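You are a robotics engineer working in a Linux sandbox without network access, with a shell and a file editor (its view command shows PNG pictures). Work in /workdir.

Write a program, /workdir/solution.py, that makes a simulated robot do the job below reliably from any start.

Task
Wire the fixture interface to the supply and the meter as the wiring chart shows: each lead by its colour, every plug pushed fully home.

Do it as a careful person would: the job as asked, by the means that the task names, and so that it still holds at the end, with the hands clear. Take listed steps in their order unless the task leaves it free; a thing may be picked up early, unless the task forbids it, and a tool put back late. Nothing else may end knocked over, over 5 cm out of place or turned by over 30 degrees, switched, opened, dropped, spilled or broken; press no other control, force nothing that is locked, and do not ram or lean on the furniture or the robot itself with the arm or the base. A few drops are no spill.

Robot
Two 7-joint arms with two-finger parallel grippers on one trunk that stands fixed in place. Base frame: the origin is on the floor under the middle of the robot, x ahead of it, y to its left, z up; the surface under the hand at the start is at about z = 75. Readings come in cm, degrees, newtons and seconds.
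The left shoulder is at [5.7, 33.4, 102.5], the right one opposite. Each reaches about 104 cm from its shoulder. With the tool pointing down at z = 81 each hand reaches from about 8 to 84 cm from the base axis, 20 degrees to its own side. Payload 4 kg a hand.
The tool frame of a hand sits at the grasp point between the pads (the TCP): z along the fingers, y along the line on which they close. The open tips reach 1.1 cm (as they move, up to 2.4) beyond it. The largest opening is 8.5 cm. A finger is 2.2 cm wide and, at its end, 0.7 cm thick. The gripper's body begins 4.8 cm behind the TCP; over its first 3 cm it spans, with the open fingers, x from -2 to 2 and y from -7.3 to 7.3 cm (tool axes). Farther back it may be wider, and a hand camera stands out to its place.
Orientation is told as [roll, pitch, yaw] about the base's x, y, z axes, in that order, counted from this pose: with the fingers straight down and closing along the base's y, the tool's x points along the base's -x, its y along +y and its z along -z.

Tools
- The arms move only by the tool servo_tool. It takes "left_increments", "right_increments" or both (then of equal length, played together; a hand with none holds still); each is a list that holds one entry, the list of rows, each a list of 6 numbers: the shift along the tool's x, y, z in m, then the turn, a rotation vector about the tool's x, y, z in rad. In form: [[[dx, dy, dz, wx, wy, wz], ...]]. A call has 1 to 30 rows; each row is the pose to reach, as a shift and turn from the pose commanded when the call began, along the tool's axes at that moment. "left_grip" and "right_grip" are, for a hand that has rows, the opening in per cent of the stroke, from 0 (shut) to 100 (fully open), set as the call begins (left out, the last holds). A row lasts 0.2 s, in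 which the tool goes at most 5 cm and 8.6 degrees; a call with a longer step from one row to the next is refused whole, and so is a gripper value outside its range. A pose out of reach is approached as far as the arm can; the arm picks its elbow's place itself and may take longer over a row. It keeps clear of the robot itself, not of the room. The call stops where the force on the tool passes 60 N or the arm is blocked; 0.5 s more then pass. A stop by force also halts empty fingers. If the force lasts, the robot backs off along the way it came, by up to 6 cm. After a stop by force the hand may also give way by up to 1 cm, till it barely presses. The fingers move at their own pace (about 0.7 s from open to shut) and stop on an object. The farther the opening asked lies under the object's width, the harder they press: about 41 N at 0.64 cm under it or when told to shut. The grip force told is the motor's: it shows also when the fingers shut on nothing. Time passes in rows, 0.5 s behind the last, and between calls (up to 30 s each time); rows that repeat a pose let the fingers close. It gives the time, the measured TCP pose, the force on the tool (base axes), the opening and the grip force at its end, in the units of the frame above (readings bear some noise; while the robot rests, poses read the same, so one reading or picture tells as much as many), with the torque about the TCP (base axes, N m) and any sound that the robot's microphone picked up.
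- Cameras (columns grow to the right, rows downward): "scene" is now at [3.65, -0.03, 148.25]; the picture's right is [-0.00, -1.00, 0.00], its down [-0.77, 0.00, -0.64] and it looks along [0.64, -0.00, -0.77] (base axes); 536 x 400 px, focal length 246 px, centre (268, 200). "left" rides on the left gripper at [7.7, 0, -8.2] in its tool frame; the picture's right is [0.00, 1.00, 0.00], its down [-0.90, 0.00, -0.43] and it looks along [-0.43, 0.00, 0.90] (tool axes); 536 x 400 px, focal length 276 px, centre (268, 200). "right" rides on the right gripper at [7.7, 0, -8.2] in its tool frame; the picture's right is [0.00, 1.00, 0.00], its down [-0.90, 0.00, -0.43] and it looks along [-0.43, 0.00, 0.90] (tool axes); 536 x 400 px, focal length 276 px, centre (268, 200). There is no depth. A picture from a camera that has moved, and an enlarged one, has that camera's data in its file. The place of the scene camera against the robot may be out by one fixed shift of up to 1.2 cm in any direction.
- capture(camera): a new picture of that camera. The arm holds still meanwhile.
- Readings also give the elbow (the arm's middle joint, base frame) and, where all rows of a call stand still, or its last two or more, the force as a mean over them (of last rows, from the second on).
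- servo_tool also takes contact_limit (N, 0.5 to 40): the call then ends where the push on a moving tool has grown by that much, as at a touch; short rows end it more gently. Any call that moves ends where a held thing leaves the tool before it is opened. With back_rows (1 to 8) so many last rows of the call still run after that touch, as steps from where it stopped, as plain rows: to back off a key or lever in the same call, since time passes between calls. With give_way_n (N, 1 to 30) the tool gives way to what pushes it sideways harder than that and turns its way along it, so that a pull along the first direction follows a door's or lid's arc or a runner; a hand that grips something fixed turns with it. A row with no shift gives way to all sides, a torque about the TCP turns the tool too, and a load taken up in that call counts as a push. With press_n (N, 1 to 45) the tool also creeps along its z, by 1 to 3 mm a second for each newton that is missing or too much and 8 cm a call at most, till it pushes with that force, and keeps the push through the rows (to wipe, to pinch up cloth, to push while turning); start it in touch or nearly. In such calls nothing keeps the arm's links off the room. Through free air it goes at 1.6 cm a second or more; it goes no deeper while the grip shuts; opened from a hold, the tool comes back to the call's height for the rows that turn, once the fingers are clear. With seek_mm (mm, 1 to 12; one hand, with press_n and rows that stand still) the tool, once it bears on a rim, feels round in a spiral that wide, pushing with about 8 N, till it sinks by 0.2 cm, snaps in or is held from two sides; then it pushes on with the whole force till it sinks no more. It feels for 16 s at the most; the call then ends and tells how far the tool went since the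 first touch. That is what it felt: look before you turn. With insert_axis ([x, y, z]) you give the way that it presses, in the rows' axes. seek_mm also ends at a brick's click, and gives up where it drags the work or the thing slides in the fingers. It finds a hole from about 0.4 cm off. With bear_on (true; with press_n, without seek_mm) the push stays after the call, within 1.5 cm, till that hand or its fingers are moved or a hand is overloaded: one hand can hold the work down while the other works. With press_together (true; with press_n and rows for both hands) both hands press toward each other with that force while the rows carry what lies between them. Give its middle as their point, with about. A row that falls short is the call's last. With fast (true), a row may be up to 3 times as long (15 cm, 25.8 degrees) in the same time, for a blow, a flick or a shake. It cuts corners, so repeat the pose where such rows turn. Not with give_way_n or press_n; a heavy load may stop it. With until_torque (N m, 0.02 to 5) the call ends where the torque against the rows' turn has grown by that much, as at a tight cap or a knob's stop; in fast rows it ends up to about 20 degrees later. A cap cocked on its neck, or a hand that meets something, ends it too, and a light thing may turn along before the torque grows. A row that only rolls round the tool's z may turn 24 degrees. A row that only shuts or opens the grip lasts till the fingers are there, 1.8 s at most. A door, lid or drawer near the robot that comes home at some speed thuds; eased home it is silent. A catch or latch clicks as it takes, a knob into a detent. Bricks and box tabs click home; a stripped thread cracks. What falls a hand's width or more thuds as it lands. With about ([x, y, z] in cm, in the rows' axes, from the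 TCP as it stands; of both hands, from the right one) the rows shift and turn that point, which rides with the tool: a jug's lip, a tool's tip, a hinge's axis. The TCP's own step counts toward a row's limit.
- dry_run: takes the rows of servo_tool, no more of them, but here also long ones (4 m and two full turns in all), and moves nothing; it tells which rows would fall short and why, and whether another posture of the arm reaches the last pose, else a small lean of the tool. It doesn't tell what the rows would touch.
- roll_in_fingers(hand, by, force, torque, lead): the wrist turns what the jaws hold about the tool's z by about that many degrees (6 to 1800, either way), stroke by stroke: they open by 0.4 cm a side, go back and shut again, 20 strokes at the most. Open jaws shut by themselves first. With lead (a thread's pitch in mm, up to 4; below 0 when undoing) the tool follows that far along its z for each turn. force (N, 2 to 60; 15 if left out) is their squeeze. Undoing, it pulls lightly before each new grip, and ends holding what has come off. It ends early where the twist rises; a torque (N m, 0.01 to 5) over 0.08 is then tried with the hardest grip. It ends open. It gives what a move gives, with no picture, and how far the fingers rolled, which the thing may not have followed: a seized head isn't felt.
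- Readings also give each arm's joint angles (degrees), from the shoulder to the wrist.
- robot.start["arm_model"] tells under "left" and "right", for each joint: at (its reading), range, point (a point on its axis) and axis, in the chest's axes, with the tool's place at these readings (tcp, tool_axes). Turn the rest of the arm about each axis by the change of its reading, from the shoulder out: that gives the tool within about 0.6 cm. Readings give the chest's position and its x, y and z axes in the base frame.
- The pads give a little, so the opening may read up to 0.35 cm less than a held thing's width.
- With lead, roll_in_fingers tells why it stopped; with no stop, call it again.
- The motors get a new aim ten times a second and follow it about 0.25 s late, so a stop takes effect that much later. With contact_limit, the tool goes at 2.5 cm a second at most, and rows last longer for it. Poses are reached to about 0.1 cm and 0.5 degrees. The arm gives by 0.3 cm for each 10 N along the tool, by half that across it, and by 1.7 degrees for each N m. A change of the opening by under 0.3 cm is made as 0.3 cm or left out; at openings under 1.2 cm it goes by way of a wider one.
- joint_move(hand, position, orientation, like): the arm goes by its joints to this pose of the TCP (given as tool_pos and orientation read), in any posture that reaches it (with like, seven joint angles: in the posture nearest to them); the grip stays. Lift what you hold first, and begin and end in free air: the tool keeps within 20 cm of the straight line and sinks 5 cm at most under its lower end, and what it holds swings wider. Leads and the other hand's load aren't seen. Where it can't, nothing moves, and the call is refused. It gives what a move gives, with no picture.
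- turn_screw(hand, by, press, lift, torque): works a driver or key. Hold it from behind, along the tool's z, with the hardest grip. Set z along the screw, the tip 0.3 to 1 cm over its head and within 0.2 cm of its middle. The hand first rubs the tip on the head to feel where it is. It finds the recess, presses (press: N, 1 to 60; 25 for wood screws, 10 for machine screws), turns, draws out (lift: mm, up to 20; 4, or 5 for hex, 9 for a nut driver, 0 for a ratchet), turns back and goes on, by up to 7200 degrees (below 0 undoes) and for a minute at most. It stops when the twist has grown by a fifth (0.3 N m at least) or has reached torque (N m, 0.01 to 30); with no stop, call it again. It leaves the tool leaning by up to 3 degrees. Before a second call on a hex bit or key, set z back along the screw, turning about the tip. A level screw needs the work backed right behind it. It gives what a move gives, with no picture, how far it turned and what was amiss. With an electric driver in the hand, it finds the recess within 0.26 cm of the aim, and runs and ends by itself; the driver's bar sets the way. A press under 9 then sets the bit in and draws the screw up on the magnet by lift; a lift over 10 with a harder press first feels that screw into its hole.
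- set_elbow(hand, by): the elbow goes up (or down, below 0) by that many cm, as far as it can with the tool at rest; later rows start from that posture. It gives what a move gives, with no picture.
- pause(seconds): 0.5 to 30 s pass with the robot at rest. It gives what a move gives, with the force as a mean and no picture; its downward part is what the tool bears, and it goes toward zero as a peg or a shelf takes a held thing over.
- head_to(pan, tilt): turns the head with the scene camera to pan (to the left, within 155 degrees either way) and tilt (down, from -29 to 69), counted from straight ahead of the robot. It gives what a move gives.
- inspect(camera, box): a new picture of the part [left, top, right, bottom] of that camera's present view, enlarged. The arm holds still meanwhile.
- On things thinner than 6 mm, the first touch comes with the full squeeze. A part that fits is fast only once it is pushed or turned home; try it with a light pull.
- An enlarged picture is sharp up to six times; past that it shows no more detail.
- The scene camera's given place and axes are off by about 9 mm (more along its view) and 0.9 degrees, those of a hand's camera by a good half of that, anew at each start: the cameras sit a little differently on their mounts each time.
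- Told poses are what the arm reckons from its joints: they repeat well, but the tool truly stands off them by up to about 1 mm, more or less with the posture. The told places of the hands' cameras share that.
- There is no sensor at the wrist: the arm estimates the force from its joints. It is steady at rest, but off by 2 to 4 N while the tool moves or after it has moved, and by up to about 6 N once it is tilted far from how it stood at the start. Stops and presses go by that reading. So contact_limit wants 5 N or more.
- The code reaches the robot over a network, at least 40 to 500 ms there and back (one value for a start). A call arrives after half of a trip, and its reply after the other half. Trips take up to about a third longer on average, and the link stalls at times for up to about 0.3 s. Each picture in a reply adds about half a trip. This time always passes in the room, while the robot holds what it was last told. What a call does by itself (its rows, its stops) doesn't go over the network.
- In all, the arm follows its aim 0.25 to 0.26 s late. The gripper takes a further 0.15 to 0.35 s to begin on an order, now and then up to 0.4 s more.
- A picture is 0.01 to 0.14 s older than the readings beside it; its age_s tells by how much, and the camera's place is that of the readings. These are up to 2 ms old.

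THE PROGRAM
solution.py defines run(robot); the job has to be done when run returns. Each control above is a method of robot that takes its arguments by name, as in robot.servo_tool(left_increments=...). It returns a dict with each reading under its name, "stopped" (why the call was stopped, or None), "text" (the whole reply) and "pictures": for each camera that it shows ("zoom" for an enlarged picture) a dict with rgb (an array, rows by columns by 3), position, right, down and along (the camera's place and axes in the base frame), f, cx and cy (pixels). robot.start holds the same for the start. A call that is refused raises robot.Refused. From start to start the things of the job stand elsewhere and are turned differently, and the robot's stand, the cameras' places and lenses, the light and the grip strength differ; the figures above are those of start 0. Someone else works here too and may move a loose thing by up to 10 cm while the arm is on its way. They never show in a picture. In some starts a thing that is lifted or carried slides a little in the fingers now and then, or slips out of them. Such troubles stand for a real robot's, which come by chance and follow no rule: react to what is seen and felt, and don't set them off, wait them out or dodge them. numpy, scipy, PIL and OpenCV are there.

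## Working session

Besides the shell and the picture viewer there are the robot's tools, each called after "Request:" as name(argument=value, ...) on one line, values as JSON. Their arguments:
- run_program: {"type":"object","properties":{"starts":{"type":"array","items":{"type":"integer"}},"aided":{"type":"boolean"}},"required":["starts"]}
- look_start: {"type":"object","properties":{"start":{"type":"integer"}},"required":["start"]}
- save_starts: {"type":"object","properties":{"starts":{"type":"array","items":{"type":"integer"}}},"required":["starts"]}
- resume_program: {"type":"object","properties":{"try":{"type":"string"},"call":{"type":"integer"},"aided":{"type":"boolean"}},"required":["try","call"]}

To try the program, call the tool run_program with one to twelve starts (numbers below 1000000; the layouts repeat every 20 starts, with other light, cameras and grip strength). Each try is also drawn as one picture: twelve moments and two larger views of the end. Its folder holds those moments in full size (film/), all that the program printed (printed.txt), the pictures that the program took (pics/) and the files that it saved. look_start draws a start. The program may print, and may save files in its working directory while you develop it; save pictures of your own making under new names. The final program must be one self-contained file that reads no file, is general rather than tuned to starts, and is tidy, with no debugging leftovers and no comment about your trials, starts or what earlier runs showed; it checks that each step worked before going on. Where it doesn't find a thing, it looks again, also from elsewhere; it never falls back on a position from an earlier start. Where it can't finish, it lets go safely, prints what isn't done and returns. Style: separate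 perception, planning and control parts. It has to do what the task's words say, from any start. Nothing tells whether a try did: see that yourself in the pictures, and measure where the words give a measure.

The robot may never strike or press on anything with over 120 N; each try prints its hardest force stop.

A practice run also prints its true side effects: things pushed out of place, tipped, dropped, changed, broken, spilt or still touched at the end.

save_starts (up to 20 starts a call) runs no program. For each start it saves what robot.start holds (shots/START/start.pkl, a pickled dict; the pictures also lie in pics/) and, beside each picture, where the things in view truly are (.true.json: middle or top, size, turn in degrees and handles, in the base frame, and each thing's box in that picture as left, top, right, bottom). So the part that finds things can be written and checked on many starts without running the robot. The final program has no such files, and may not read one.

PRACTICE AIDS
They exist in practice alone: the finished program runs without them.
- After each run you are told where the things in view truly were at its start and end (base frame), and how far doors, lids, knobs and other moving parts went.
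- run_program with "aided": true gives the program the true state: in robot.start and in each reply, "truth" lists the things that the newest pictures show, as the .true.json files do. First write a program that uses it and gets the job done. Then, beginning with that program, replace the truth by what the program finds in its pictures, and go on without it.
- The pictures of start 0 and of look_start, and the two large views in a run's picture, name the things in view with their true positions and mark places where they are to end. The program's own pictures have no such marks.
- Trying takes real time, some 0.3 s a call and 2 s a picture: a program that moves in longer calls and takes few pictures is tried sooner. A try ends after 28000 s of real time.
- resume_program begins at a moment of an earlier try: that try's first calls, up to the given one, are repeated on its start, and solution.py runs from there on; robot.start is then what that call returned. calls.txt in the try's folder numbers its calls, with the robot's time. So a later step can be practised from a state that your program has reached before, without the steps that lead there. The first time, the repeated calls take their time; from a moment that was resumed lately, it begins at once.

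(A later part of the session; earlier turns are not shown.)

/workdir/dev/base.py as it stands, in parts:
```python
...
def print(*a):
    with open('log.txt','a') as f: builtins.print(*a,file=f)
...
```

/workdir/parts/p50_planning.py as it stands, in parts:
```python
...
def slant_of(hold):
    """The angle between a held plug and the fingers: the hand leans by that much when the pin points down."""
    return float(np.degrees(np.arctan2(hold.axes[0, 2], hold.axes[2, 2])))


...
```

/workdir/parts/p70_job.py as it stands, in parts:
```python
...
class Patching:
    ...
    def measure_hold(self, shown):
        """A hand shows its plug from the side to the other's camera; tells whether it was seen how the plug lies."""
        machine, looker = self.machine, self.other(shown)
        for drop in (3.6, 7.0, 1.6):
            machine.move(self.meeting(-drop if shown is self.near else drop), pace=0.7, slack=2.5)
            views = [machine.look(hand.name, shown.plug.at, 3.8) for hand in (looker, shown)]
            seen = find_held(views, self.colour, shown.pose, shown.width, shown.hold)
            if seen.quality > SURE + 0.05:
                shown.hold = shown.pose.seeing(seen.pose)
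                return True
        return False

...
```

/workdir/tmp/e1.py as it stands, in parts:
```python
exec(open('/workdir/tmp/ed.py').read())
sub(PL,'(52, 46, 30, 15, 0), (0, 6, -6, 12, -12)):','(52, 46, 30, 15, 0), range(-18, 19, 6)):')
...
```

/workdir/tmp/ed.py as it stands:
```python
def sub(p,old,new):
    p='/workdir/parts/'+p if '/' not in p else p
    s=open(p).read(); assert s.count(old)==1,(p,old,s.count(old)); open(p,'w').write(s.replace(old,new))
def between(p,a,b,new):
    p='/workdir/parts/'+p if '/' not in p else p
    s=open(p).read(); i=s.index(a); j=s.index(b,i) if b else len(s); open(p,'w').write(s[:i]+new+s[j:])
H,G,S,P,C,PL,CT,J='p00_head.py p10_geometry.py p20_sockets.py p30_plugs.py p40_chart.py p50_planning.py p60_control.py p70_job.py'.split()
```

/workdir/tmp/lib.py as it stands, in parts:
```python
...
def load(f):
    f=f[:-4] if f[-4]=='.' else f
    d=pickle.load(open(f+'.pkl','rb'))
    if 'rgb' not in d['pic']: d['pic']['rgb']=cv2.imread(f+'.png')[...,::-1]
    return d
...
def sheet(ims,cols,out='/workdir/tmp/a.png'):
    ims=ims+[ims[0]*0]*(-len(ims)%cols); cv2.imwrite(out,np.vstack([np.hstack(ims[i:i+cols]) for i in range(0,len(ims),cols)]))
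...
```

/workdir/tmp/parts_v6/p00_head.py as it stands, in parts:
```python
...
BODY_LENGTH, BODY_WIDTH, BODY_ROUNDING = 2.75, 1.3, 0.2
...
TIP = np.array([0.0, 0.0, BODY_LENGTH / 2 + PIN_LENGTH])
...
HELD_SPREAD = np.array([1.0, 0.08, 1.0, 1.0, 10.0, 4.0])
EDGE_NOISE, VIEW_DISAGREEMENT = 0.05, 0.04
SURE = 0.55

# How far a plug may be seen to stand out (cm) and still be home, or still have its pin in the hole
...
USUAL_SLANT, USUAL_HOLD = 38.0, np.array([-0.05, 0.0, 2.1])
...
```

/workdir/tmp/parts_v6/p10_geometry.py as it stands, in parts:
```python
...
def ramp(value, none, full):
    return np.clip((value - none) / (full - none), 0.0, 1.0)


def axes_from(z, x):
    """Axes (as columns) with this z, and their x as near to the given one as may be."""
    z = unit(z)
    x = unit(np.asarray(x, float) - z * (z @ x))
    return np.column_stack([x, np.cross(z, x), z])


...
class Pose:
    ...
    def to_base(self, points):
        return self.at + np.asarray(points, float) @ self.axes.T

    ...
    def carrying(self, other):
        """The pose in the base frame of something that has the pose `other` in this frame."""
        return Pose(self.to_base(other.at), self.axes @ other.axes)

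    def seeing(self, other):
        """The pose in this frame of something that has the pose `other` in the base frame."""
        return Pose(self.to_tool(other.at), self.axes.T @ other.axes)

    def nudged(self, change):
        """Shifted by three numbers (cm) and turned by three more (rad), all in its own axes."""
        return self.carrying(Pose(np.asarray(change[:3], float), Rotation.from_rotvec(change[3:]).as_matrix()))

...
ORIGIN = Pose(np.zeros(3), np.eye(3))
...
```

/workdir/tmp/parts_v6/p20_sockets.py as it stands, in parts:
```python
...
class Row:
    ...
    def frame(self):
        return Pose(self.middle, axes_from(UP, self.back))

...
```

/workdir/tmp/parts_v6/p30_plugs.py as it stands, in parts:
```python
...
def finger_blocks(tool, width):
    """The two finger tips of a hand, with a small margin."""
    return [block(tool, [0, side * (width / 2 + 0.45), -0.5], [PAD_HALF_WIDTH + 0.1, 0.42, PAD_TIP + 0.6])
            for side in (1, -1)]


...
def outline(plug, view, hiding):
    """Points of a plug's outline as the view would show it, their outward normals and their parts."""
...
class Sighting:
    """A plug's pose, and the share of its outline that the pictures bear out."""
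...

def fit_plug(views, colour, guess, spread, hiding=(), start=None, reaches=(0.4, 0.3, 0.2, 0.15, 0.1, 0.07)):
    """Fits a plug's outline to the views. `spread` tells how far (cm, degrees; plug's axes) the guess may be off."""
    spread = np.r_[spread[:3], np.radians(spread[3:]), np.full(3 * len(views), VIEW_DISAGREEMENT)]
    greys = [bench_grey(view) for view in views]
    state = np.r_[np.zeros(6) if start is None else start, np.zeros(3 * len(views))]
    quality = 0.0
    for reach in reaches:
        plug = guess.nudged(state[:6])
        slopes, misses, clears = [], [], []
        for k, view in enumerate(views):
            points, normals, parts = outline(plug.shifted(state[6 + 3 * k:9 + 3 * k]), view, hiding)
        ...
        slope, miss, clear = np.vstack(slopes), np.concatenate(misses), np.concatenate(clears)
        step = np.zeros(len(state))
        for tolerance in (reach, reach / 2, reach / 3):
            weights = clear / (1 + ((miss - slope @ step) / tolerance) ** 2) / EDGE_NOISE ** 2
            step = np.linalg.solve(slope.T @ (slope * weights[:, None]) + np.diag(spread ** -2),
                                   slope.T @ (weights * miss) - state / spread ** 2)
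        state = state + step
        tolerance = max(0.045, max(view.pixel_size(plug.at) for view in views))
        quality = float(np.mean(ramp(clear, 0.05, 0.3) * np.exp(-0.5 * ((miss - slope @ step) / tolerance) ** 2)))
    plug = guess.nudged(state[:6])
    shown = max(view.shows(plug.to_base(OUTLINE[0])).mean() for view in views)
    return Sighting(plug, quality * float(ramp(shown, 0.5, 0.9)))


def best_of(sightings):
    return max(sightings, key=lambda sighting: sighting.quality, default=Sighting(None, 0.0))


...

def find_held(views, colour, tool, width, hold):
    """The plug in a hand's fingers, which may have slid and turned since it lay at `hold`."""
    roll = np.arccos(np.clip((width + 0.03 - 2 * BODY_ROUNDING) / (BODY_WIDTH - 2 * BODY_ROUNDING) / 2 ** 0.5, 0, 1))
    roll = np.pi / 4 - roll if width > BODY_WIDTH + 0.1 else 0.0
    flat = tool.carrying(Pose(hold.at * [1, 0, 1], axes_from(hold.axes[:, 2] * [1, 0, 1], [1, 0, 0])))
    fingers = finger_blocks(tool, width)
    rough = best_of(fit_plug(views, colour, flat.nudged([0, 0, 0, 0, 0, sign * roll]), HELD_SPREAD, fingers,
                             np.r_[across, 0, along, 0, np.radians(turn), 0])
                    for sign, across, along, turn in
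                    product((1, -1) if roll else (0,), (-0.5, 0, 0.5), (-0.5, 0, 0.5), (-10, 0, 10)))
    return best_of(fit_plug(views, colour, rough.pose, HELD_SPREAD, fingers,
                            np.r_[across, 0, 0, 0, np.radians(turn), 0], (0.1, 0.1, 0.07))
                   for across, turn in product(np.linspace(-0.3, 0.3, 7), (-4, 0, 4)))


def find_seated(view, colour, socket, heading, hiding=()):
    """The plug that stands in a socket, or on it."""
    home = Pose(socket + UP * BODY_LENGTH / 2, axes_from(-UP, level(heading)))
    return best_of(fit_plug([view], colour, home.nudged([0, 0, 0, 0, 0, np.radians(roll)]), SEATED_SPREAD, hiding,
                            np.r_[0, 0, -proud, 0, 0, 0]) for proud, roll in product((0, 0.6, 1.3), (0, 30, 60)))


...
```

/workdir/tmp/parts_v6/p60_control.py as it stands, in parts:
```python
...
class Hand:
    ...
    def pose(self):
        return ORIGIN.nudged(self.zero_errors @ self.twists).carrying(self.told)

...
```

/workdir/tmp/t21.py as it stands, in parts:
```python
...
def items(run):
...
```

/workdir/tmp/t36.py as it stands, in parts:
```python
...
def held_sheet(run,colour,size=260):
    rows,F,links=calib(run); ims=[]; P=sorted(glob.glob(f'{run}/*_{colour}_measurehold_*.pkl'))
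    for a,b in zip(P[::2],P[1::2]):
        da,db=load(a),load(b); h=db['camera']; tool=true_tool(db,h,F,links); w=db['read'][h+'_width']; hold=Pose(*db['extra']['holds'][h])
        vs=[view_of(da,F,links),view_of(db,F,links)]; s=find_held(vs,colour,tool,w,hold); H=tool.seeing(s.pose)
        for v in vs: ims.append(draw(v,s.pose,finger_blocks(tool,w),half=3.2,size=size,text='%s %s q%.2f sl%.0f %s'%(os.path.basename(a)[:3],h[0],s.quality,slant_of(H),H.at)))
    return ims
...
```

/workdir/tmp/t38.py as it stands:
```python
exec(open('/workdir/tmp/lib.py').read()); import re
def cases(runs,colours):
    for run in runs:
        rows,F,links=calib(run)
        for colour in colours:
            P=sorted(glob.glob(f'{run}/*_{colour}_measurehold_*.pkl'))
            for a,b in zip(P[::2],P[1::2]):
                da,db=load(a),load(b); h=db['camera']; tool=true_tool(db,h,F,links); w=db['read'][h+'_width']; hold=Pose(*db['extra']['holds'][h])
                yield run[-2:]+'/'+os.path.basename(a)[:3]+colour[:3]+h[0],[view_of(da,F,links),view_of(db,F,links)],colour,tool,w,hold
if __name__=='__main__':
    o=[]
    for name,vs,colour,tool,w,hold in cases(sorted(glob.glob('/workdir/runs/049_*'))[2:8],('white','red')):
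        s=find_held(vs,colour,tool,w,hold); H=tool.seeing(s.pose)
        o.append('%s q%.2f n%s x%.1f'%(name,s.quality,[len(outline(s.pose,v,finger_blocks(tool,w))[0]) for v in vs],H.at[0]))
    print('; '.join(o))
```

```bash
cd /workdir && cat parts/p50_planning.py parts/p60_control.py; cat tmp/t36.py tmp/t37.py
```

```text
# ============================================================================
# Planning. Azimuths are those for a lead on the left; `side` mirrors them for the right.
# ============================================================================

FINGER_SHAPE = [[x, side * np.interp(z, (-4.8, -0.5, PAD_TIP), (5.5, 3.2, 2.0)), z]
                for x, side, z in product((-1.2, 0, 1.2), (1, -1), np.linspace(-4.0, PAD_TIP, 8))]
PALM_SHAPE = [[x, y, z] for xs, ys, z in [((-2, 2), (-5.5, 0, 5.5), -4.8), ((-4, 4, 6, 7, 8, 9, 10), (-3, 3), -7),
                                          ((-4, 4, 10), (-4, 4), -11), ((-5, 5), (-5, 5), -20)]
              for x, y in product(xs, ys)]


@dataclass
class Bench:
    """Where the boxes stand, and the places that follow from it."""
    rows: dict
    chart: Pose = None

    @property
    def interface(self):
        return self.rows["interface"]

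    @property
    def height(self):
        return self.interface.middle[2] - BOX_HEIGHT

    @property
    def middle(self):
        return np.mean([self.interface.middle, np.mean([self.rows[box].middle for box in INSTRUMENT_SIDES], 0)], 0)

    def boxes(self):
        return [block(row.frame, [0 if box == "interface" else 2.0, 0, -BOX_HEIGHT / 2],
                      [4.2 if box == "interface" else 5.7, row.half_length + 2.9, BOX_HEIGHT / 2])
                for box, row in self.rows.items()]

    def obstacles(self):
        """The boxes, the plugs that may stand on them, and the chart."""
        return [*self.boxes(), block(self.chart, [-5, 0, -6], [16, 19, 5]),
                *(block(row.frame, [0, 0, 3], [1, row.half_length + 1, 3]) for row in self.rows.values())]

    def beside(self, side, across, back):
        """A point of the bench top, counted from the middle of the interface."""
        row = self.interface
        return row.middle + row.left * side * across + row.back * back - UP * BOX_HEIGHT

    def place_of(self, point):
        """How far a point lies to the left of the interface's middle, and how far behind it."""
        return (point - self.interface.middle) @ np.column_stack([self.interface.left, self.interface.back])

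    def open_to(self, view, point):
        """Whether a point lies on the part of the bench that this job takes up, with no box in the view's way."""
        across, back = self.place_of(point)
        return abs(across) < 48 and -22 < back < 36 and not any(box.hides(view.at, point) for box in self.boxes())

    def hanging_place(self, side):
        """Where a lead's free plug is let hang: over open bench, in reach of both hands."""
        return self.beside(side, 25, np.clip(52 - self.interface.middle[0], -4, 6)) + UP * 11


def working_order(leads):
    """Each instrument from its inner socket outward, so that the hand at work leans over empty sockets only."""
    return sorted(leads, key=lambda lead: (-INSTRUMENT_SIDES[lead.instrument],
                                           -INSTRUMENT_SIDES[lead.instrument] * lead.instrument_socket))


def waiting_stance(hand, azimuth, across=38):
    return stance([44, hand.side * across, 110], hand.side * azimuth)


def over_bench(tool, height):
    """A tool pose moved up or down till its finger tips just clear a level."""
    tips = tool.to_base(list(product((-PAD_HALF_WIDTH, PAD_HALF_WIDTH), (-1.7, 1.7), [PAD_TIP])))
    return tool.shifted(UP * (height + 0.12 - tips[:, 2].min()))


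@dataclass
class Pick:
    """A way to take a lying plug by its sides: the camera toward the pin or turned from it, pitched and rolled."""
    turn: float
    pitch: float
    roll: float

    @property
    def cost(self):
        """Only the flat grip from behind leaves the plug ready for its socket."""
        ready = not self.turn and self.pitch >= 46
        return abs(self.roll) / 5 + ((52 - self.pitch) / 30 if ready else 3 + self.turn / 180 * (1 + self.pitch / 30))

    def tool(self, plug, height):
        azimuth = azimuth_of(plug.axes[:, 2]) + self.turn
        pitch = self.pitch if self.turn else min(self.pitch, 60 + np.degrees(np.arcsin(plug.axes[2, 2])))
        behind = plug.at - level(azimuth) * 2.03 * np.sin(np.radians(pitch))
        tool = over_bench(stance(behind, azimuth, -pitch, self.roll), max(height, plug.at[2] - BODY_WIDTH / 2))
        sideways = level(azimuth + 90)
        return tool.shifted(sideways * tool.to_tool(plug.at)[1] / (sideways @ tool.axes[:, 1]))


def room_for(tool, obstacles, shape=FINGER_SHAPE + PALM_SHAPE):
    return min(obstacle.distance(tool.to_base(shape)).min() for obstacle in obstacles)


def ranked_picks(bench, hand, found):
    """Plugs, and the ways to take them that are in reach and clear of the boxes; the best first."""
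    obstacles, options = bench.obstacles(), []
    for (plug, penalty), *angles in product(found, (0, 180), (52, 46, 30, 15, 0), range(-18, 19, 6)):
        pick = Pick(*angles)
        tool = pick.tool(plug, bench.height)
        room, spare = room_for(tool, obstacles), SHOULDER_TO_WRIST - hand.stretch(tool)
        wrist = min(hand.wrist_room(tool.shifted(UP * rise)) for rise in (0, 18))
        if room > 0.3 and spare > 1.0 and wrist > 5:
            options.append((pick.cost + penalty + 0.6 / room + 0.3 / spare + 4 / wrist, plug, pick))
    return [option[1:] for option in sorted(options, key=lambda option: option[0])]


def slant_of(hold):
    """The angle between a held plug and the fingers: the hand leans by that much when the pin points down."""
    return float(np.degrees(np.arctan2(hold.axes[0, 2], hold.axes[2, 2])))


def ready_for_socket(bench, hold, socket, azimuth):
    """Whether a held plug can be pushed home: firmly gripped, at a fit slant, and with the hand clear of the boxes."""
    slant = np.radians(slant_of(hold))
    along, across = hold.at @ hold.axes[:, 2], hold.at @ [-np.cos(slant), 0, np.sin(slant)]
    finger_tips = PAD_TIP * np.cos(slant) + PAD_HALF_WIDTH * np.sin(slant) - 0.2
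    home = holding(hold, azimuth, socket - UP * PIN_LENGTH, TIP)
    return 25 < slant_of(hold) < 55 and 0.4 < across < 2.35 and finger_tips + 0.15 < along + BODY_LENGTH / 2 < 3.9 \
        and room_for(home, bench.boxes(), PALM_SHAPE) > 0.02


def placing(grip_point, point, azimuth, lean, roll=0.0):
    """The tool pose that has this point of the tool frame at that point of the room."""
    tool = stance([0, 0, 0], azimuth, lean, roll)
    return tool.shifted(point - tool.to_base(grip_point))


def holding(hold, azimuth, point, part=np.zeros(3)):
    """The tool pose that has the held plug pin down, or as nearly as is handy, with this part of it at a point."""
    return placing(hold.to_base(part), point, azimuth, np.clip(slant_of(hold), 25, 55))


def hanging_point(plug):
    """Where the other plug of a lead hangs while this one is held up."""
    pin = plug.axes[:, 2]
    bend = np.arccos(pin[2])
    out, down = CORD_BEND * (1 - np.cos(bend)), HANGING_LENGTH - CORD_BEND * (bend - np.sin(bend))
    return plug.to_base([0, 0, -BODY_LENGTH / 2 - BOOT_LENGTH]) - UP * down - level(azimuth_of(pin)) * out


def dangling(hold, place, azimuth, lean=0.0):
    """The tool pose from which the other plug of the held lead hangs at a place."""
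    tool = stance([0, 0, 0], azimuth, lean)
    return tool.shifted(place - hanging_point(tool.carrying(hold)))


def laying(hold, point, azimuth):
    """The tool pose that has the held plug lying on the bench at a point."""
    lean = np.clip(slant_of(hold) - np.copysign(90, slant_of(hold)), -52, 15)
    return over_bench(placing(hold.at, point, azimuth, lean), point[2] + 0.15)


def catching(hand, plug, usual, most_lean):
    """The tool pose that takes a hanging plug: by its flat sides and at the usual slant, as far as may be.

    A steeper hand than the usual one would push the cord aside.
    """
    def option(turn, roll):
        tilt = np.degrees(np.arcsin(plug.axes[:, 2] @ level(usual + turn)))
        tool = placing(USUAL_HOLD, plug.at, usual + turn, np.clip(USUAL_SLANT - tilt, 40, most_lean), roll)
        hold = tool.seeing(plug)
        sideways = np.degrees(np.arcsin(abs(hold.axes[1, 2])))
        out_of_square = np.degrees(np.arccos(min(1.0, np.abs(hold.axes[1, :2]).max())))
        return (out_of_square + sideways + 0.4 * abs(roll) + 3 * max(0.0, abs(slant_of(hold) - USUAL_SLANT) - 6)
                + 100 * max(0.0, hand.stretch(tool) - SHOULDER_TO_WRIST + 1.5)), tool

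    return min((option(*angles) for angles in product(range(-20, 21, 5), range(-30, 31, 10))),
               key=lambda option: option[0])[1]


def backed_off(tool, out, up=0.0):
    """A tool pose moved level toward the side that the hand leans to, and up."""
    return tool.shifted(level(stance_angles(tool)[0]) * out * np.sign(stance_angles(tool)[1]) + UP * up)


# ============================================================================
# Control: hands and cameras
# ============================================================================

class Hand:
    """One arm: its readings, and how the plug lies in its fingers."""

    def __init__(self, start, name, side):
        self.name, self.side, self.linkage = name, side, Linkage(start, name)
        self.shoulder = self.linkage.points[1]
        self.zero_errors, self.hold = np.zeros(7), None
        self.note(start)

    def note(self, reply):
        if f"{self.name}_tool_pos" in reply:
            turn = Rotation.from_euler("xyz", reply[f"{self.name}_orientation"], degrees=True).as_matrix()
            self.told = Pose(np.array(reply[f"{self.name}_tool_pos"], float), turn * [-1, 1, -1])
            self.width, self.push = float(reply[f"{self.name}_width"]), float(reply[f"{self.name}_force"][2])
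            self.elbow = np.array(reply[f"{self.name}_elbow"], float)
            self.angles = np.array(reply[f"{self.name}_joint angles"], float)
            self.twists = self.linkage.twists(self.angles)

    @property
    def pose(self):
        return ORIGIN.nudged(self.zero_errors @ self.twists).carrying(self.told)

    @property
    def plug(self):
        return self.pose.carrying(self.hold)

    @property
    def flipped(self):
        """Whether the wrist is bent the wrong way, in which its joints soon come to their ends."""
        return self.angles[5] < 0

    def fingers(self):
        return finger_blocks(self.pose, self.width)

    def is_at(self, goal, slack=1.0):
        distance, angle = self.pose.gap(goal)
        return distance < slack and angle < 4 * slack

    def elbow_drop(self):
        """How far the elbow has swung down from its highest place: in cm, and in degrees."""
        arm = unit(self.pose.to_base([0, 0, -WRIST_TO_TOOL]) - self.shoulder)
        bend = np.cross(arm, np.cross(self.elbow - self.shoulder, arm))
        highest = np.linalg.norm(bend) * np.hypot(*arm[:2])
        return float(highest - bend[2]), float(np.degrees(np.arccos(np.clip(bend[2] / highest, -1, 1))))

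    def seam(self, pose):
        """The azimuth of the camera (mirrored for the right hand) that the last joint can't turn it through."""
        return 140 + self.side * azimuth_of(pose.at - self.shoulder)

    def numbers(self, pose):
        """Place, azimuth, lean and roll; the azimuth is counted the way round that the last joint can go."""
        (azimuth, lean, roll), seam = stance_angles(pose), self.seam(pose)
        return np.r_[pose.at, self.side * ((self.side * azimuth - seam) % 360 + seam), lean, roll]

    def last_joint(self, pose):
        """About how the last joint stands at an upright pose."""
        return self.seam(pose) + 220 - self.side * self.numbers(pose)[3]

    def wrist_room(self, pose):
        """How far (degrees) the last joint is from its end at any pose, with the elbow up."""
        arm, about = pose.to_base([0, 0, -WRIST_TO_TOOL]) - self.shoulder, self.last_joint(pose)
        along = (UPPER_ARM ** 2 - FOREARM ** 2 + arm @ arm) / (2 * np.linalg.norm(arm))
        forearm = arm - axes_from(arm, UP) @ [np.sqrt(max(UPPER_ARM ** 2 - along ** 2, 0)), 0, along]
        return LAST_JOINT_END - abs(about + wrap(-self.side * azimuth_of(forearm @ pose.axes) - about))

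    def stretch(self, pose):
        """How far the wrist would be from the shoulder."""
        return float(np.linalg.norm(pose.to_base([0, 0, -WRIST_TO_TOOL]) - self.shoulder))

    def within_reach(self, pose, spare=1.5):
        """The pose, drawn toward the shoulder as far as the arm's length asks for."""
        wrist = pose.to_base([0, 0, -WRIST_TO_TOOL]) - self.shoulder
        allowed = np.sqrt(max((SHOULDER_TO_WRIST - spare) ** 2 - wrist[2] ** 2, 0))
        return pose.shifted(-level(azimuth_of(wrist)) * max(0.0, np.hypot(*wrist[:2]) - allowed))

    def way(self, start, goal, shares):
        """Poses at these shares of the way from one pose to another."""
        a, b = self.numbers(start), self.numbers(goal)
        return [self.within_reach(stance(n[:3], *n[3:]), 0.7) for n in a + np.outer(shares, b - a)]

    def rows_needed(self, goal):
        change = self.numbers(goal) - self.numbers(self.pose)
        return max(np.linalg.norm(change[:3]) / ROW_CM, np.linalg.norm(change[3:]) / ROW_DEGREES)

    def rows(self, poses):
        steps = [self.pose.seeing(pose) for pose in poses]
        return [[np.r_[step.at / 100, Rotation.from_matrix(step.axes).as_rotvec()].tolist() for step in steps]]


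def eased_shares(full_rows):
    """Shares of a way, row by row, that begin and end gently."""
    count = int(np.ceil(full_rows)) + 2
    middles = np.arange(count) + 0.5
    speeds = np.minimum(1.0, np.minimum(middles, count - middles) / 2)
    return np.cumsum(speeds) / speeds.sum() if count > 3 else np.array([0.5, 1.0])


class Machine:
    """The robot's controls, in terms of poses and views."""

    def __init__(self, robot):
        self.robot = robot
        self.left, self.right = Hand(robot.start, "left", 1), Hand(robot.start, "right", -1)
        self.hands = {"left": self.left, "right": self.right}
        self.faults = {camera: np.zeros(13) for camera in ("scene", "left", "right")}
        self.whole = {camera: self.view(camera, robot.start["pictures"][camera]) for camera in self.faults}
        self.camera_in_tool = {name: hand.told.seeing(self.whole[name].told) for name, hand in self.hands.items()}

    def allow_for(self, faults):
        self.faults = faults
        for name, hand in self.hands.items():
            hand.zero_errors = faults[name][6:]

    def call(self, control, **arguments):
        try:
            reply = getattr(self.robot, control)(**arguments)
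        except self.robot.Refused as refusal:
            raise Setback(f"{control} was refused: {refusal}") from refusal
        for hand in self.hands.values():
            hand.note(reply)
        return reply

    def servo(self, poses, openings=(), **options):
        """One call that takes each hand through its list of poses."""
        for hand, way in poses.items():
            options[f"{hand.name}_increments"] = hand.rows(way)
        for hand, opening in dict(openings).items():
            options[f"{hand.name}_grip"] = min(100.0, 100 * opening / STROKE)
        reply = self.call("servo_tool", **options)
        self.check_holds()
        return reply

    def check_holds(self):
        lost = [hand for hand in self.hands.values() if hand.hold and hand.width < 0.6 * BODY_WIDTH]
        for hand in lost:
            hand.hold = None
        if lost:
            raise Setback("a plug slipped out of the fingers")

    def travel(self, goals, pace, openings=(), **options):
        """Takes the hands toward their goals together; gives the last reply."""
        starts = {hand: hand.pose for hand in goals}
        length = max(hand.rows_needed(goal) for hand, goal in goals.items()) / pace
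        calls = max(1, int(np.ceil(length / (ROWS_PER_CALL - 3))))
        for call in range(calls):
            shares = (call + np.r_[eased_shares(length / calls), 1.0]) / calls
            ways = {hand: hand.way(starts[hand], goal, shares) for hand, goal in goals.items()}
            reply = self.servo(ways, openings, **options)
            if reply["stopped"] or not all(hand.is_at(way[-1]) for hand, way in ways.items()):
                break
        return reply

    def move(self, goals, pace=1.0, openings=(), slack=1.0, **options):
        """Takes the hands to their goals, or within `slack` of them, and keeps the elbows up and out of the way."""
        for allowed in (1.0, slack):
            stopped = self.travel(goals, pace, openings, **options)["stopped"]
            if stopped:
                raise Setback("a move was stopped: " + stopped)
            late = [hand for hand, goal in goals.items() if not hand.is_at(hand.within_reach(goal, 0.7), allowed)]
            for hand in self.hands.values() if late else goals:
                drop, swing = hand.elbow_drop()
                if swing > (10 if late else 22):
                    self.call("set_elbow", hand=hand.name, by=min(drop + 1, 40))
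            if not late:
                return
        raise Setback(f"the {late[0].name} hand can't get to where it was sent")

    def unwind(self, hand, goal):
        """Takes a hand to an upright pose by its joints, if it can, which leaves the arm in its plain posture.

        A flipped wrist has to swing far out on its way, so it is led there in steps.
        """
        plain = np.r_[PLAIN_POSTURE, np.clip(hand.last_joint(goal), -170, 170)]
        steps = np.linspace(hand.angles, plain, 24 if hand.flipped else 2)[1:-1]
        for pose, angles in [(hand.linkage.tool_at(angles), angles) for angles in steps] + [(goal, plain)]:
            orientation = Rotation.from_matrix(pose.axes * [-1, 1, -1]).as_euler("xyz", degrees=True)
            with suppress(Setback):
                self.call("joint_move", hand=hand.name, position=pose.at.tolist(), orientation=orientation.tolist(),
                          like=angles.tolist())

    def reaches(self, hand, goals):
        """Whether the arm could go through these poses."""
        poses = [pose for start, goal in zip([hand.pose, *goals], goals)
                 for pose in hand.way(start, goal, np.linspace(0.125, 1, 8))]
        return "fall short" not in self.call("dry_run", **{f"{hand.name}_increments": hand.rows(poses)})["text"]

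    def press_down(self, hand):
        """Feels for the hole under the held plug and pushes it in; tells whether it was heard to snap home."""
        reply = self.servo({hand: [hand.pose] * 5}, press_n=PUSH, seek_mm=6, about=hand.hold.to_base(TIP).tolist(),
                           insert_axis=(hand.pose.axes.T @ -UP).tolist())
        if not reply["stopped"]:
            raise Setback("the pin didn't find its socket")
        return "snap" in reply["text"]

    def rock_down(self, hand, socket):
        """Pushes on a plug that sticks in its socket and rocks it meanwhile; tells whether it snapped home."""
        start, idle, sunk = hand.pose, hand.push, 0.0
        pivot, aim = Pose(socket - UP * 0.4, axes_from(UP, level(stance_angles(start)[0]))), start

        def step_to(goal):
            """The arm gives under the push, so each step counts from the last aim."""
            return self.servo({hand: [hand.pose.carrying(aim.seeing(goal))] * 3})["text"], goal

        for tilt in ROCKING:
            sunk += np.clip((PUSH - 2 - (hand.push - idle)) / ARM_STIFFNESS, -0.5, 0.6)
            text, aim = step_to(pivot.nudged([0, 0, -sunk, *np.radians(tilt), 0]).carrying(pivot.seeing(start)))
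            if "snap" in text:
                break
        step_to(start.shifted(UP * (hand.pose.at[2] - start.at[2] - 0.1)))
        return "snap" in text

    def set_fingers(self, openings):
        self.servo({hand: [hand.pose] * 3 for hand in openings}, openings)

    def grip(self, hand, plug):
        self.set_fingers({hand: 0})
        if not 0.85 * BODY_WIDTH < hand.width < 1.5 * BODY_WIDTH:
            raise Setback("the fingers didn't close on the plug")
        hand.hold = hand.pose.seeing(plug)

    def let_go(self, hands, opening):
        for hand in hands:
            hand.hold = None
        self.set_fingers({hand: opening for hand in hands})

    def wait(self, seconds):
        self.call("pause", seconds=seconds)
        self.check_holds()

    def turn_head(self, pan, tilt):
        self.call("head_to", pan=pan, tilt=tilt)
        self.capture("scene")

    def view(self, name, picture):
        return View(picture, self.faults[name], *([self.hands[name].twists] if name in self.hands else []))

    def camera(self, name):
        """The whole view of a camera as it stands now, without a new picture."""
        view = copy(self.whole[name])
        if name in self.hands:
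            view.told, view.twists = self.hands[name].told.carrying(self.camera_in_tool[name]), self.hands[name].twists
        return view.correct(self.faults[name])

    def viewing(self, hand, point, azimuth, lean, distance):
        """The tool pose from which the hand's camera looks straight at a point."""
        tool = stance([0, 0, 0], azimuth, lean)
        camera = tool.carrying(self.camera_in_tool[hand.name])
        return hand.within_reach(tool.shifted(point - camera.to_base([0, 0, distance])))

    def capture(self, name):
        self.whole[name] = self.view(name, self.call("capture", camera=name)["pictures"][name])
        return self.whole[name]

    def look(self, name, point, radius):
        """An enlarged picture of what lies within `radius` of a point."""
        view = self.camera(name)
        half = np.minimum(view.size / view.size[1] * max(radius / view.pixel_size(point), 34), view.size / 2)
        middle = np.clip(view.project(point), half, view.size - half)
        box = [int(edge) for edge in np.r_[middle - half, middle + half]]
        return self.view(name, self.call("inspect", camera=name, box=box)["pictures"]["zoom"])


exec(open('/workdir/tmp/lib.py').read()); import re
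def held_sheet(run,colour,size=260):
    rows,F,links=calib(run); ims=[]; P=sorted(glob.glob(f'{run}/*_{colour}_measurehold_*.pkl'))
    for a,b in zip(P[::2],P[1::2]):
        da,db=load(a),load(b); h=db['camera']; tool=true_tool(db,h,F,links); w=db['read'][h+'_width']; hold=Pose(*db['extra']['holds'][h])
        vs=[view_of(da,F,links),view_of(db,F,links)]; s=find_held(vs,colour,tool,w,hold); H=tool.seeing(s.pose)
        for v in vs: ims.append(draw(v,s.pose,finger_blocks(tool,w),half=3.2,size=size,text='%s %s q%.2f sl%.0f %s'%(os.path.basename(a)[:3],h[0],s.quality,slant_of(H),H.at)))
    return ims
if __name__=='__main__': sheet(held_sheet('/workdir/runs/049_start74','white',380),4)
import glob,re,numpy as np,sys
from scipy.spatial.transform import Rotation
np.set_printoptions(suppress=True,precision=3,linewidth=200)
D=[]
for run in sorted(sum((glob.glob(f'/workdir/runs/{r}_*') for r in sys.argv[1:]),[])):
    for l in open(run+'/log.txt'):
        if l.startswith('>>'): col=l.split()[1]
        m=re.search(r"'about': (\[[^]]*\]).* ([LR]) (\[[^]]*\]) (\[[^]]*\]) F.*first touch: (\[[^]]*\])",l)
        if m:
            a=eval(m[1]); R=Rotation.from_euler('xyz',eval(m[4]),degrees=True).as_matrix()*[-1,1,-1]; d=np.array(eval(m[5])); y=R[:,1]; f=np.cross(y,[0,0,1])
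            D.append((col=='white',a[1],d@y,d@f,d[2],'snap' in l,col=='black'))
D=np.array(D,float)
for name,S in(('white',D[D[:,0]==1]),('black',D[D[:,6]==1]),('other',D[D[:,0]+D[:,6]==0])):
    print(name,len(S),'tip y sd %.3f'%S[:,1].std(),'seek y sd %.3f, f sd %.3f'%(S[:,2].std(),S[:,3].std()),'slope,corr',np.polyfit(S[:,1],S[:,2],1)[0].round(2),np.corrcoef(S[:,1],S[:,2])[0,1].round(2),'nosnap',(S[:,5]==0).sum())
print(D[(np.abs(D[:,1])>.13)|(np.hypot(D[:,2],D[:,3])>.15)|(D[:,5]==0)][:,:6])
```

```bash
cd /workdir && rm -rf tmp/parts_v7 && cp -r parts tmp/parts_v7 && cat > tmp/t39.py <<'EOF'
exec(open('/workdir/tmp/t38.py').read().split("if __name__")[0])
import sys
out={}
for name,vs,colour,tool,w,hold in cases(sorted(glob.glob('/workdir/runs/049_*'))+sorted(glob.glob('/workdir/runs/048_*')),sys.argv[2].split(',')):
    t=time.time(); s=find_held(vs,colour,tool,w,hold); H=tool.seeing(s.pose)
    out[name]=(s.quality,H.to_base(TIP),slant_of(H),[len(outline(s.pose,v,finger_blocks(tool,w))[0]) for v in vs],time.time()-t,w,H.at)
pickle.dump(out,open(sys.argv[1],'wb'))
EOF
(time python tmp/t39.py tmp/held_old.pk white,black) 2>&1 | tail -4
```

```text
real	1m7.264s
user	1m7.177s
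sys	0m0.157s
```

```bash
cd /workdir && python - <<'EOF'
import pickle,numpy as np
np.set_printoptions(suppress=True,precision=2,linewidth=200)
d=pickle.load(open('tmp/held_old.pk','rb'))
print(len(d))
for k,v in d.items():
    if v[0]<0.75 or min(v[3])<36 or abs(v[1][1])>0.1: print(k,'q%.2f'%v[0],v[1],'sl%.0f'%v[2],v[3],'w%.2f'%v[5],v[6])
n=np.array([v[3] for v in d.values()]); print(np.percentile(n,[0,5,25,50,75,100],axis=0))
EOF
```

```text
100
67/079blar q0.84 [ 1.56 -0.15  4.28] sl39 [46, 46] w1.33 [-0.18 -0.08  2.12]
74/417whil q0.75 [2.45 0.22 3.24] sl45 [15, 49] w1.28 [0.5  0.2  1.27]
74/430whir q0.80 [0.99 0.15 4.58] sl37 [52, 54] w1.28 [-0.69  0.02  2.37]
74/433whil q0.76 [ 2.42 -0.    3.09] sl39 [14, 51] w1.28 [0.67 0.1  0.94]
74/455whir q0.84 [0.98 0.25 4.55] sl37 [52, 55] w1.28 [-0.68  0.06  2.34]
74/458whil q0.81 [1.68 0.24 4.22] sl38 [39, 46] w1.28 [-0.02  0.09  2.03]
75/402whil q0.72 [1.96 0.04 4.54] sl38 [41, 59] w1.27 [0.24 0.   2.36]
78/076blar q0.83 [ 1.56 -0.13  4.23] sl37 [41, 55] w1.32 [-0.1  -0.05  2.01]
64/390whil q0.75 [ 1.18 -0.04  4.68] sl30 [46, 44] w1.28 [-0.21 -0.03  2.28]
[[14.   44.  ]
 [38.95 46.  ]
 [42.   51.  ]
 [46.   60.5 ]
 [48.   64.  ]
 [52.   66.  ]]
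```

```bash
cd /workdir && python - <<'EOF'
exec(open('/workdir/tmp/ed.py').read())
sub(P,'''def fit_plug(views, colour, guess, spread, hiding=(), start=None, reaches=(0.4, 0.3, 0.2, 0.15, 0.1, 0.07)):
    """Fits a plug's outline to the views. `spread` tells how far (cm, degrees; plug's axes) the guess may be off."""
''','''def fit_plug(views, colour, guess, spread, hiding=(), start=None, reaches=(0.4, 0.3, 0.2, 0.15, 0.1, 0.07), least=0):
    """Fits a plug's outline to the views.

    `spread` tells how far (cm, degrees; plug's axes) the guess may be off. Where a view would show less than
    `least` points of the outline, the missing ones count against the fit.
    """
''')
sub(P,'''        quality = float(np.mean(ramp(clear, 0.05, 0.3) * np.exp(-0.5 * ((miss - slope @ step) / tolerance) ** 2)))
''','''        borne_out = ramp(clear, 0.05, 0.3) * np.exp(-0.5 * ((miss - slope @ step) / tolerance) ** 2)
        quality = float(borne_out.sum() / sum(max(len(points), least) for points in misses))
''')
between(P,'def find_held(','def find_seated(','''def centred(hold):
    """The nearest pose (in the tool's frame) that a plug can have between two pads."""
    return Pose(hold.at * [1, 0, 1], axes_from(hold.axes[:, 2] * [1, 0, 1], hold.axes[:, 0]))


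def find_held(views, colour, tool, width, hold):
    """The plug in a hand's fingers, which may have slid and turned since it lay at `hold`; in the tool's frame."""
    def fit(guess, across, along, turn, **options):
        seen = fit_plug(views, colour, tool.carrying(guess), HELD_SPREAD, finger_blocks(tool, width),
                        np.r_[across, 0, along, 0, np.radians(turn), 0], least=HELD_OUTLINE, **options)
        return Sighting(centred(tool.seeing(seen.pose)), seen.quality)

    roll = np.arccos(np.clip((width + 0.03 - 2 * BODY_ROUNDING) / (BODY_WIDTH - 2 * BODY_ROUNDING) / 2 ** 0.5, 0, 1))
    rolls = (np.pi / 4 - roll, roll - np.pi / 4) if width > BODY_WIDTH + 0.1 else (0,)
    flat = centred(Pose(hold.at, axes_from(hold.axes[:, 2] * [1, 0, 1], [1, 0, 0])))
    rough = best_of(fit(flat.nudged([0, 0, 0, 0, 0, roll]), *start)
                    for roll, *start in product(rolls, (-0.5, 0, 0.5), (-0.5, 0, 0.5), (-10, 0, 10)))
    return best_of(fit(rough.pose, across, 0, turn, reaches=(0.1, 0.1, 0.07))
                   for across, turn in product(np.linspace(-0.3, 0.3, 7), (-4, 0, 4)))


''')
sub(H,'''SURE = 0.55
''','''SURE, HELD_OUTLINE = 0.55, 38
''')
sub(J,'''                shown.hold = shown.pose.seeing(seen.pose)
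''','''                shown.hold = seen.pose
''')
EOF
sed -i 's/s=find_held(vs,colour,tool,w,hold); H=tool.seeing(s.pose)/s=find_held(vs,colour,tool,w,hold); H=s.pose; s.pose=tool.carrying(H)/' tmp/t39.py tmp/t36.py
grep -n "find_held" dev/*.py
python tmp/t39.py tmp/held_new.pk white,black >/dev/null; python - <<'EOF'
import pickle,numpy as np
np.set_printoptions(suppress=True,precision=2,linewidth=200)
d=pickle.load(open('/workdir/tmp/held_old.pk','rb')); e=pickle.load(open('/workdir/tmp/held_new.pk','rb'))
for k,v in d.items():
    w=e[k]
    if w[0]<0.75 or min(w[3])<36 or np.linalg.norm(v[1]-w[1])>0.12: print(k,'q%.2f %.2f'%(v[0],w[0]),v[1],w[1],'sl%.0f %.0f'%(v[2],w[2]),w[3],w[6])
print(np.mean([v[0] for v in d.values()]),np.mean([v[0] for v in e.values()]))
EOF
```

```text
dev/trace.py:19:    for n in ('fit_plug','find_lying','find_resting','find_hanging','fit_hanging','find_held','find_seated'): wrapfit(n)
67/079blar q0.84 0.87 [ 1.56 -0.15  4.28] [1.53 0.   4.29] sl39 38 [46, 64] [-0.19 -0.    2.11]
74/417whil q0.75 0.78 [2.45 0.22 3.24] [1.73 0.   4.43] sl45 38 [43, 66] [ 0.   -0.    2.25]
74/430whir q0.80 0.85 [0.99 0.15 4.58] [1.05 0.   4.54] sl37 38 [53, 65] [-0.67 -0.    2.37]
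74/433whil q0.76 0.57 [ 2.42 -0.    3.09] [2.6  0.   3.02] sl39 64 [33, 64] [ 0.11 -0.    1.8 ]
74/455whir q0.84 0.83 [0.98 0.25 4.55] [1.09 0.   4.53] sl37 38 [49, 65] [-0.63 -0.    2.35]
74/458whil q0.81 0.82 [1.68 0.24 4.22] [1.62 0.   4.3 ] sl38 37 [40, 65] [-0.03 -0.    2.07]
75/402whil q0.72 0.73 [1.96 0.04 4.54] [1.95 0.   4.54] sl38 38 [41, 64] [0.24 0.   2.36]
76/083blar q0.78 0.74 [ 1.87 -0.02  4.22] [1.77 0.   4.24] sl40 37 [38, 62] [0.09 0.   2.04]
78/076blar q0.83 0.83 [ 1.56 -0.13  4.23] [1.53 0.   4.24] sl37 36 [42, 64] [-0.12 -0.    2.01]
61/384whil q0.75 0.74 [ 1.81 -0.    4.3 ] [1.82 0.   4.3 ] sl39 39 [42, 65] [ 0.07 -0.    2.15]
64/390whil q0.75 0.74 [ 1.18 -0.04  4.68] [1.2  0.   4.69] sl30 30 [46, 62] [-0.2  -0.    2.29]
0.8344349351539472 0.8314128354918229
```

```bash
cd /workdir && python tmp/t36.py
```

```text
(no output)
```

View /workdir/tmp/a.png

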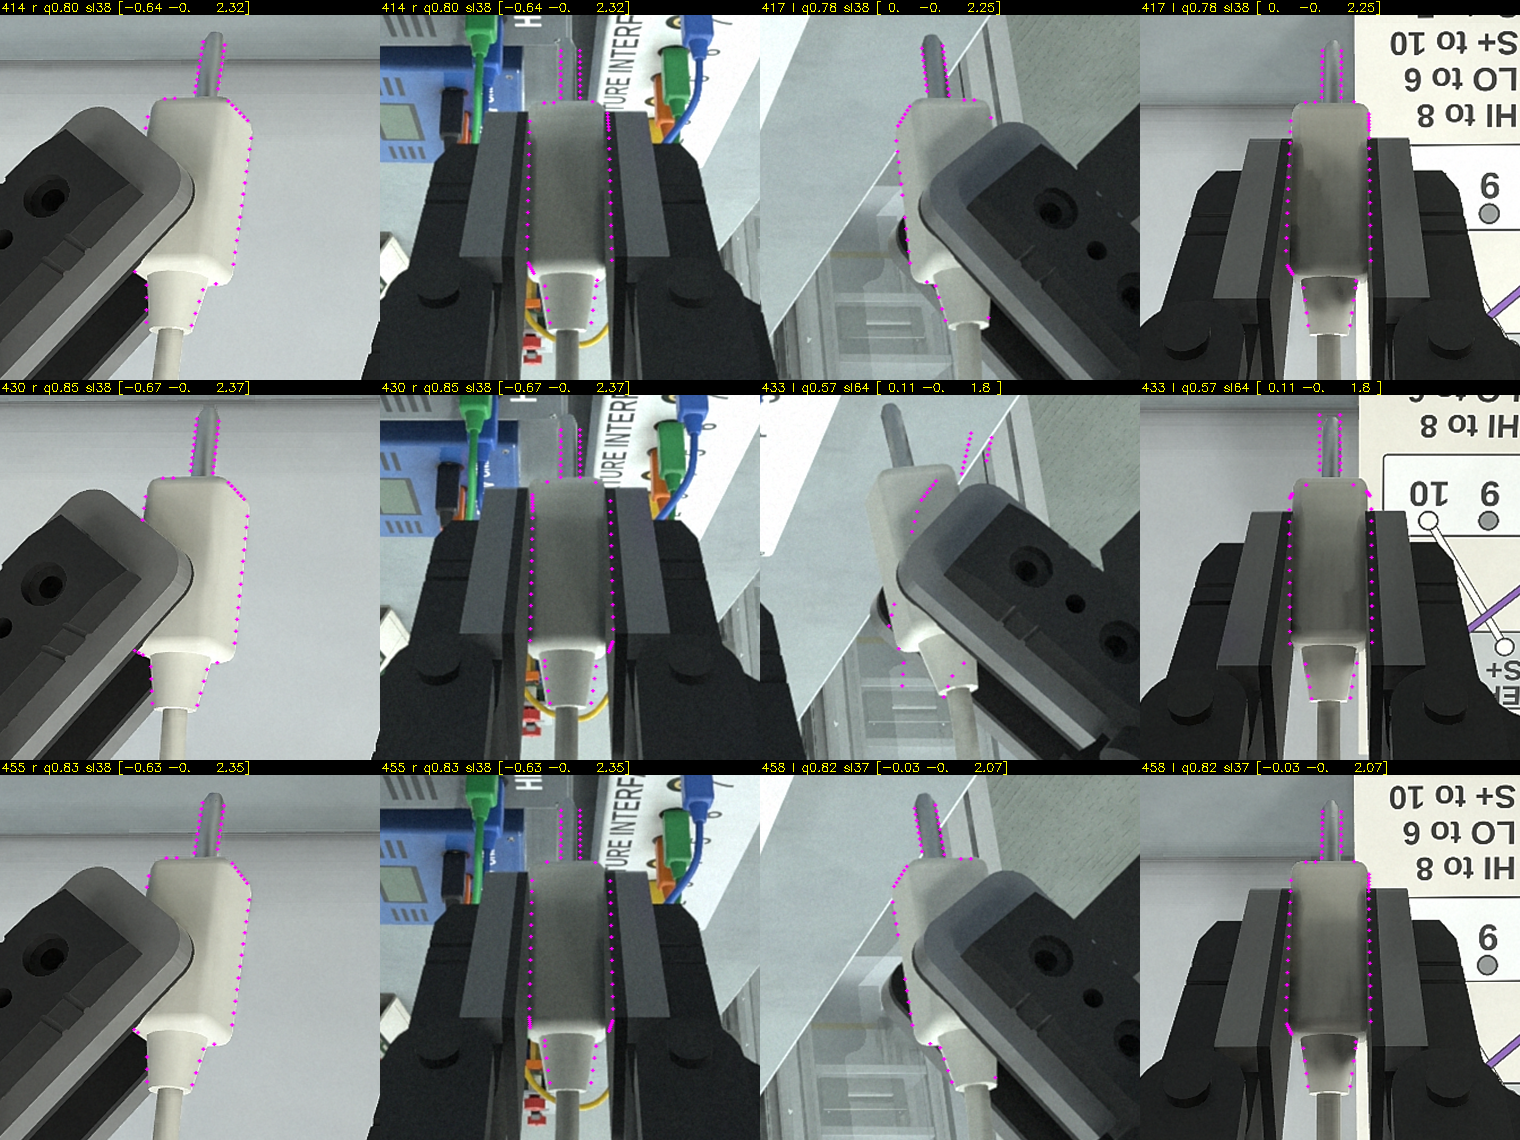

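```bash
cd /workdir && python - <<'EOF'
exec(open('/workdir/tmp/ed.py').read())
sub(P,'''    flat = centred(Pose(hold.at, axes_from(hold.axes[:, 2] * [1, 0, 1], [1, 0, 0])))
    rough = best_of(fit(flat.nudged([0, 0, 0, 0, 0, roll]), *start)
                    for roll, *start in product(rolls, (-0.5, 0, 0.5), (-0.5, 0, 0.5), (-10, 0, 10)))
''','''    last = Pose(hold.at * [1, 0, 1], axes_from(hold.axes[:, 2] * [1, 0, 1], [1, 0, 0]))
    usual = ORIGIN.nudged([*USUAL_HOLD, 0, np.radians(USUAL_SLANT), 0])
    rough = best_of(fit(guess.nudged([0, 0, 0, 0, 0, roll]), *start) for guess, roll, *start in
                    product((last, usual), rolls, (-0.5, 0, 0.5), (-0.5, 0, 0.5), (-10, 0, 10)))
''')
EOF
(python tmp/t39.py tmp/held_new.pk white,black >/dev/null &  python tmp/t39.py tmp/held_new2.pk red,yellow,orange,blue,green,purple >/dev/null; wait); python - <<'EOF'
import pickle,numpy as np
np.set_printoptions(suppress=True,precision=2,linewidth=200)
d=pickle.load(open('/workdir/tmp/held_old.pk','rb')); e=pickle.load(open('/workdir/tmp/held_new.pk','rb'))
for k,v in d.items():
    w=e[k]
    if w[0]<0.75 or min(w[3])<36 or np.linalg.norm(v[1]-w[1])>0.12: print(k,'q%.2f %.2f'%(v[0],w[0]),v[1],w[1],'sl%.0f %.0f'%(v[2],w[2]),w[3],w[6])
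print(np.mean([v[0] for v in d.values()]),np.mean([v[0] for v in e.values()]),np.mean([v[4] for v in e.values()]))
e=pickle.load(open('/workdir/tmp/held_new2.pk','rb')); print(len(e),np.percentile([v[0] for v in e.values()],[0,1,5,50]))
for k,w in e.items():
    if w[0]<0.75 or min(w[3])<36: print(k,'q%.2f'%w[0],w[1],'sl%.0f'%w[2],w[3],w[5],w[6])
EOF
```

```text
67/079blar q0.84 0.87 [ 1.56 -0.15  4.28] [1.53 0.   4.29] sl39 38 [46, 64] [-0.19 -0.    2.11]
74/417whil q0.75 0.78 [2.45 0.22 3.24] [1.73 0.   4.43] sl45 38 [43, 66] [0.   0.   2.26]
74/430whir q0.80 0.85 [0.99 0.15 4.58] [1.05 0.   4.54] sl37 38 [53, 65] [-0.67 -0.    2.37]
74/433whil q0.76 0.80 [ 2.42 -0.    3.09] [1.7  0.   4.37] sl39 39 [44, 65] [-0.03 -0.    2.2 ]
74/455whir q0.84 0.84 [0.98 0.25 4.55] [1.1  0.   4.53] sl37 38 [49, 64] [-0.62 -0.    2.35]
74/458whil q0.81 0.82 [1.68 0.24 4.22] [1.62 0.   4.3 ] sl38 37 [40, 65] [-0.03 -0.    2.07]
75/402whil q0.72 0.74 [1.96 0.04 4.54] [1.95 0.   4.54] sl38 38 [41, 64] [0.24 0.   2.36]
76/083blar q0.78 0.74 [ 1.87 -0.02  4.22] [1.86 0.   4.22] sl40 40 [38, 64] [0.1  0.   2.08]
78/076blar q0.83 0.83 [ 1.56 -0.13  4.23] [1.53 0.   4.24] sl37 36 [42, 64] [-0.12 -0.    2.01]
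61/384whil q0.75 0.77 [ 1.81 -0.    4.3 ] [1.41 0.   4.87] sl39 32 [48, 62] [-0.08 -0.    2.52]
64/390whil q0.75 0.73 [ 1.18 -0.04  4.68] [1.19 0.   4.68] sl30 30 [46, 62] [-0.2  -0.    2.28]
0.8344349351539472 0.8345321454099888 1.1287147355079652
293 [0.76 0.8  0.83 0.9 ]
```

```bash
cd /workdir && python - <<'EOF'
exec(open('/workdir/tmp/t36.py').read().split("if __name__")[0])
sheet(held_sheet('/workdir/runs/048_start61','white',380)+held_sheet('/workdir/runs/048_start64','white',380),4)
EOF
grep -n "first touch" runs/048_start61/log.txt | tail -6 | cut -c1-420
```

```text
546:336 servo t 623.5 r582 {'press_n': 24.0, 'seek_mm': 6, 'about': [2.163978651751909, -0.02893447878958441, 3.957983607708857]} L [48.3,2.31,82.74] [-0.6,-44.9,0.7] F[0.4,-0.4,1.6] w1.27/26 J[75,42,26,122,110,21,13] left joints allow a turn about the tool's z of: [230.0, -200.0] | the left tool went since the first touch: [-0.03, 0.01, -0.89] | heard: snap | stopped in row 5 (left hand): it sank and bears again, or
548:337 servo t 627.4 r587 {'press_n': 24.0, 'seek_mm': 6, 'about': [1.3781502180655847, -0.052824054564816, 4.706500933838831]} R [61.11,-6.47,82.82] [-1.2,-39.2,95.6] F[-2.1,-0.3,1.2] w1.27/26 J[14,53,13,79,-59,63,-55] right joints allow a turn about the tool's z of: [120.0, -310.0] | the right tool went since the first touch: [-0.01, -0.04, -1.0] | heard: snap | stopped in row 5 (right hand): it sank and bears aga
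643:396 servo t 734.1 r693 {'press_n': 24.0, 'seek_mm': 6, 'about': [1.8061413554634063, -0.0016893215421353, 4.295986160277174]} L [48.09,-11.3,82.84] [-0.9,-40.0,0.7] F[-0.9,-0.2,0.7] w1.27/26 J[100,102,115,98,84,-77,-7] left joints allow a turn about the tool's z of: [200.0, 0.0] | the left tool went since the first touch: [-0.09, 0.14, -1.32] | heard: snap | stopped in row 5 (left hand): it sank and bears again, 
645:397 servo t 738.1 r701 {'press_n': 24.0, 'seek_mm': 6, 'about': [1.4454271172829953, -0.013630713758239522, 4.657293903208283]} R [61.45,-9.86,82.68] [-0.3,-42.8,95.5] F[-0.9,0.0,1.4] w1.27/26 J[9,54,13,78,-60,68,-50] right joints allow a turn about the tool's z of: [130.0, -300.0] | the right tool went since the first touch: [-0.02, -0.01, -1.01] | heard: snap | stopped in row 5 (right hand): it sank and bears a
792:498 servo t 892.1 r850 {'press_n': 24.0, 'seek_mm': 6, 'about': [1.700713742898175, -0.02716409098910632, 4.155755548889584]} L [48.24,-1.09,82.68] [-0.4,-39.6,0.4] F[-0.9,-0.9,1.1] w1.31/26 J[73,41,24,114,78,16,47] left joints allow a turn about the tool's z of: [130.0, -360.0] | the left tool went since the first touch: [-0.05, -0.01, -1.0] | heard: snap | stops so far: 1 | stopped in row 5 (left hand): it sank
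794:499 servo t 896.0 r858 {'press_n': 24.0, 'seek_mm': 6, 'about': [1.3273639422315406, -0.024002739857350432, 4.622581223266946]} R [61.7,-13.27,82.74] [-0.3,-39.6,95.2] F[-0.6,1.2,1.8] w1.27/26 J[8,54,16,78,-57,69,-51] right joints allow a turn about the tool's z of: [130.0, -300.0] | the right tool went since the first touch: [-0.01, -0.04, -1.0] | heard: snap | stops so far: 1 | stopped in row 5 (right hand): it
```

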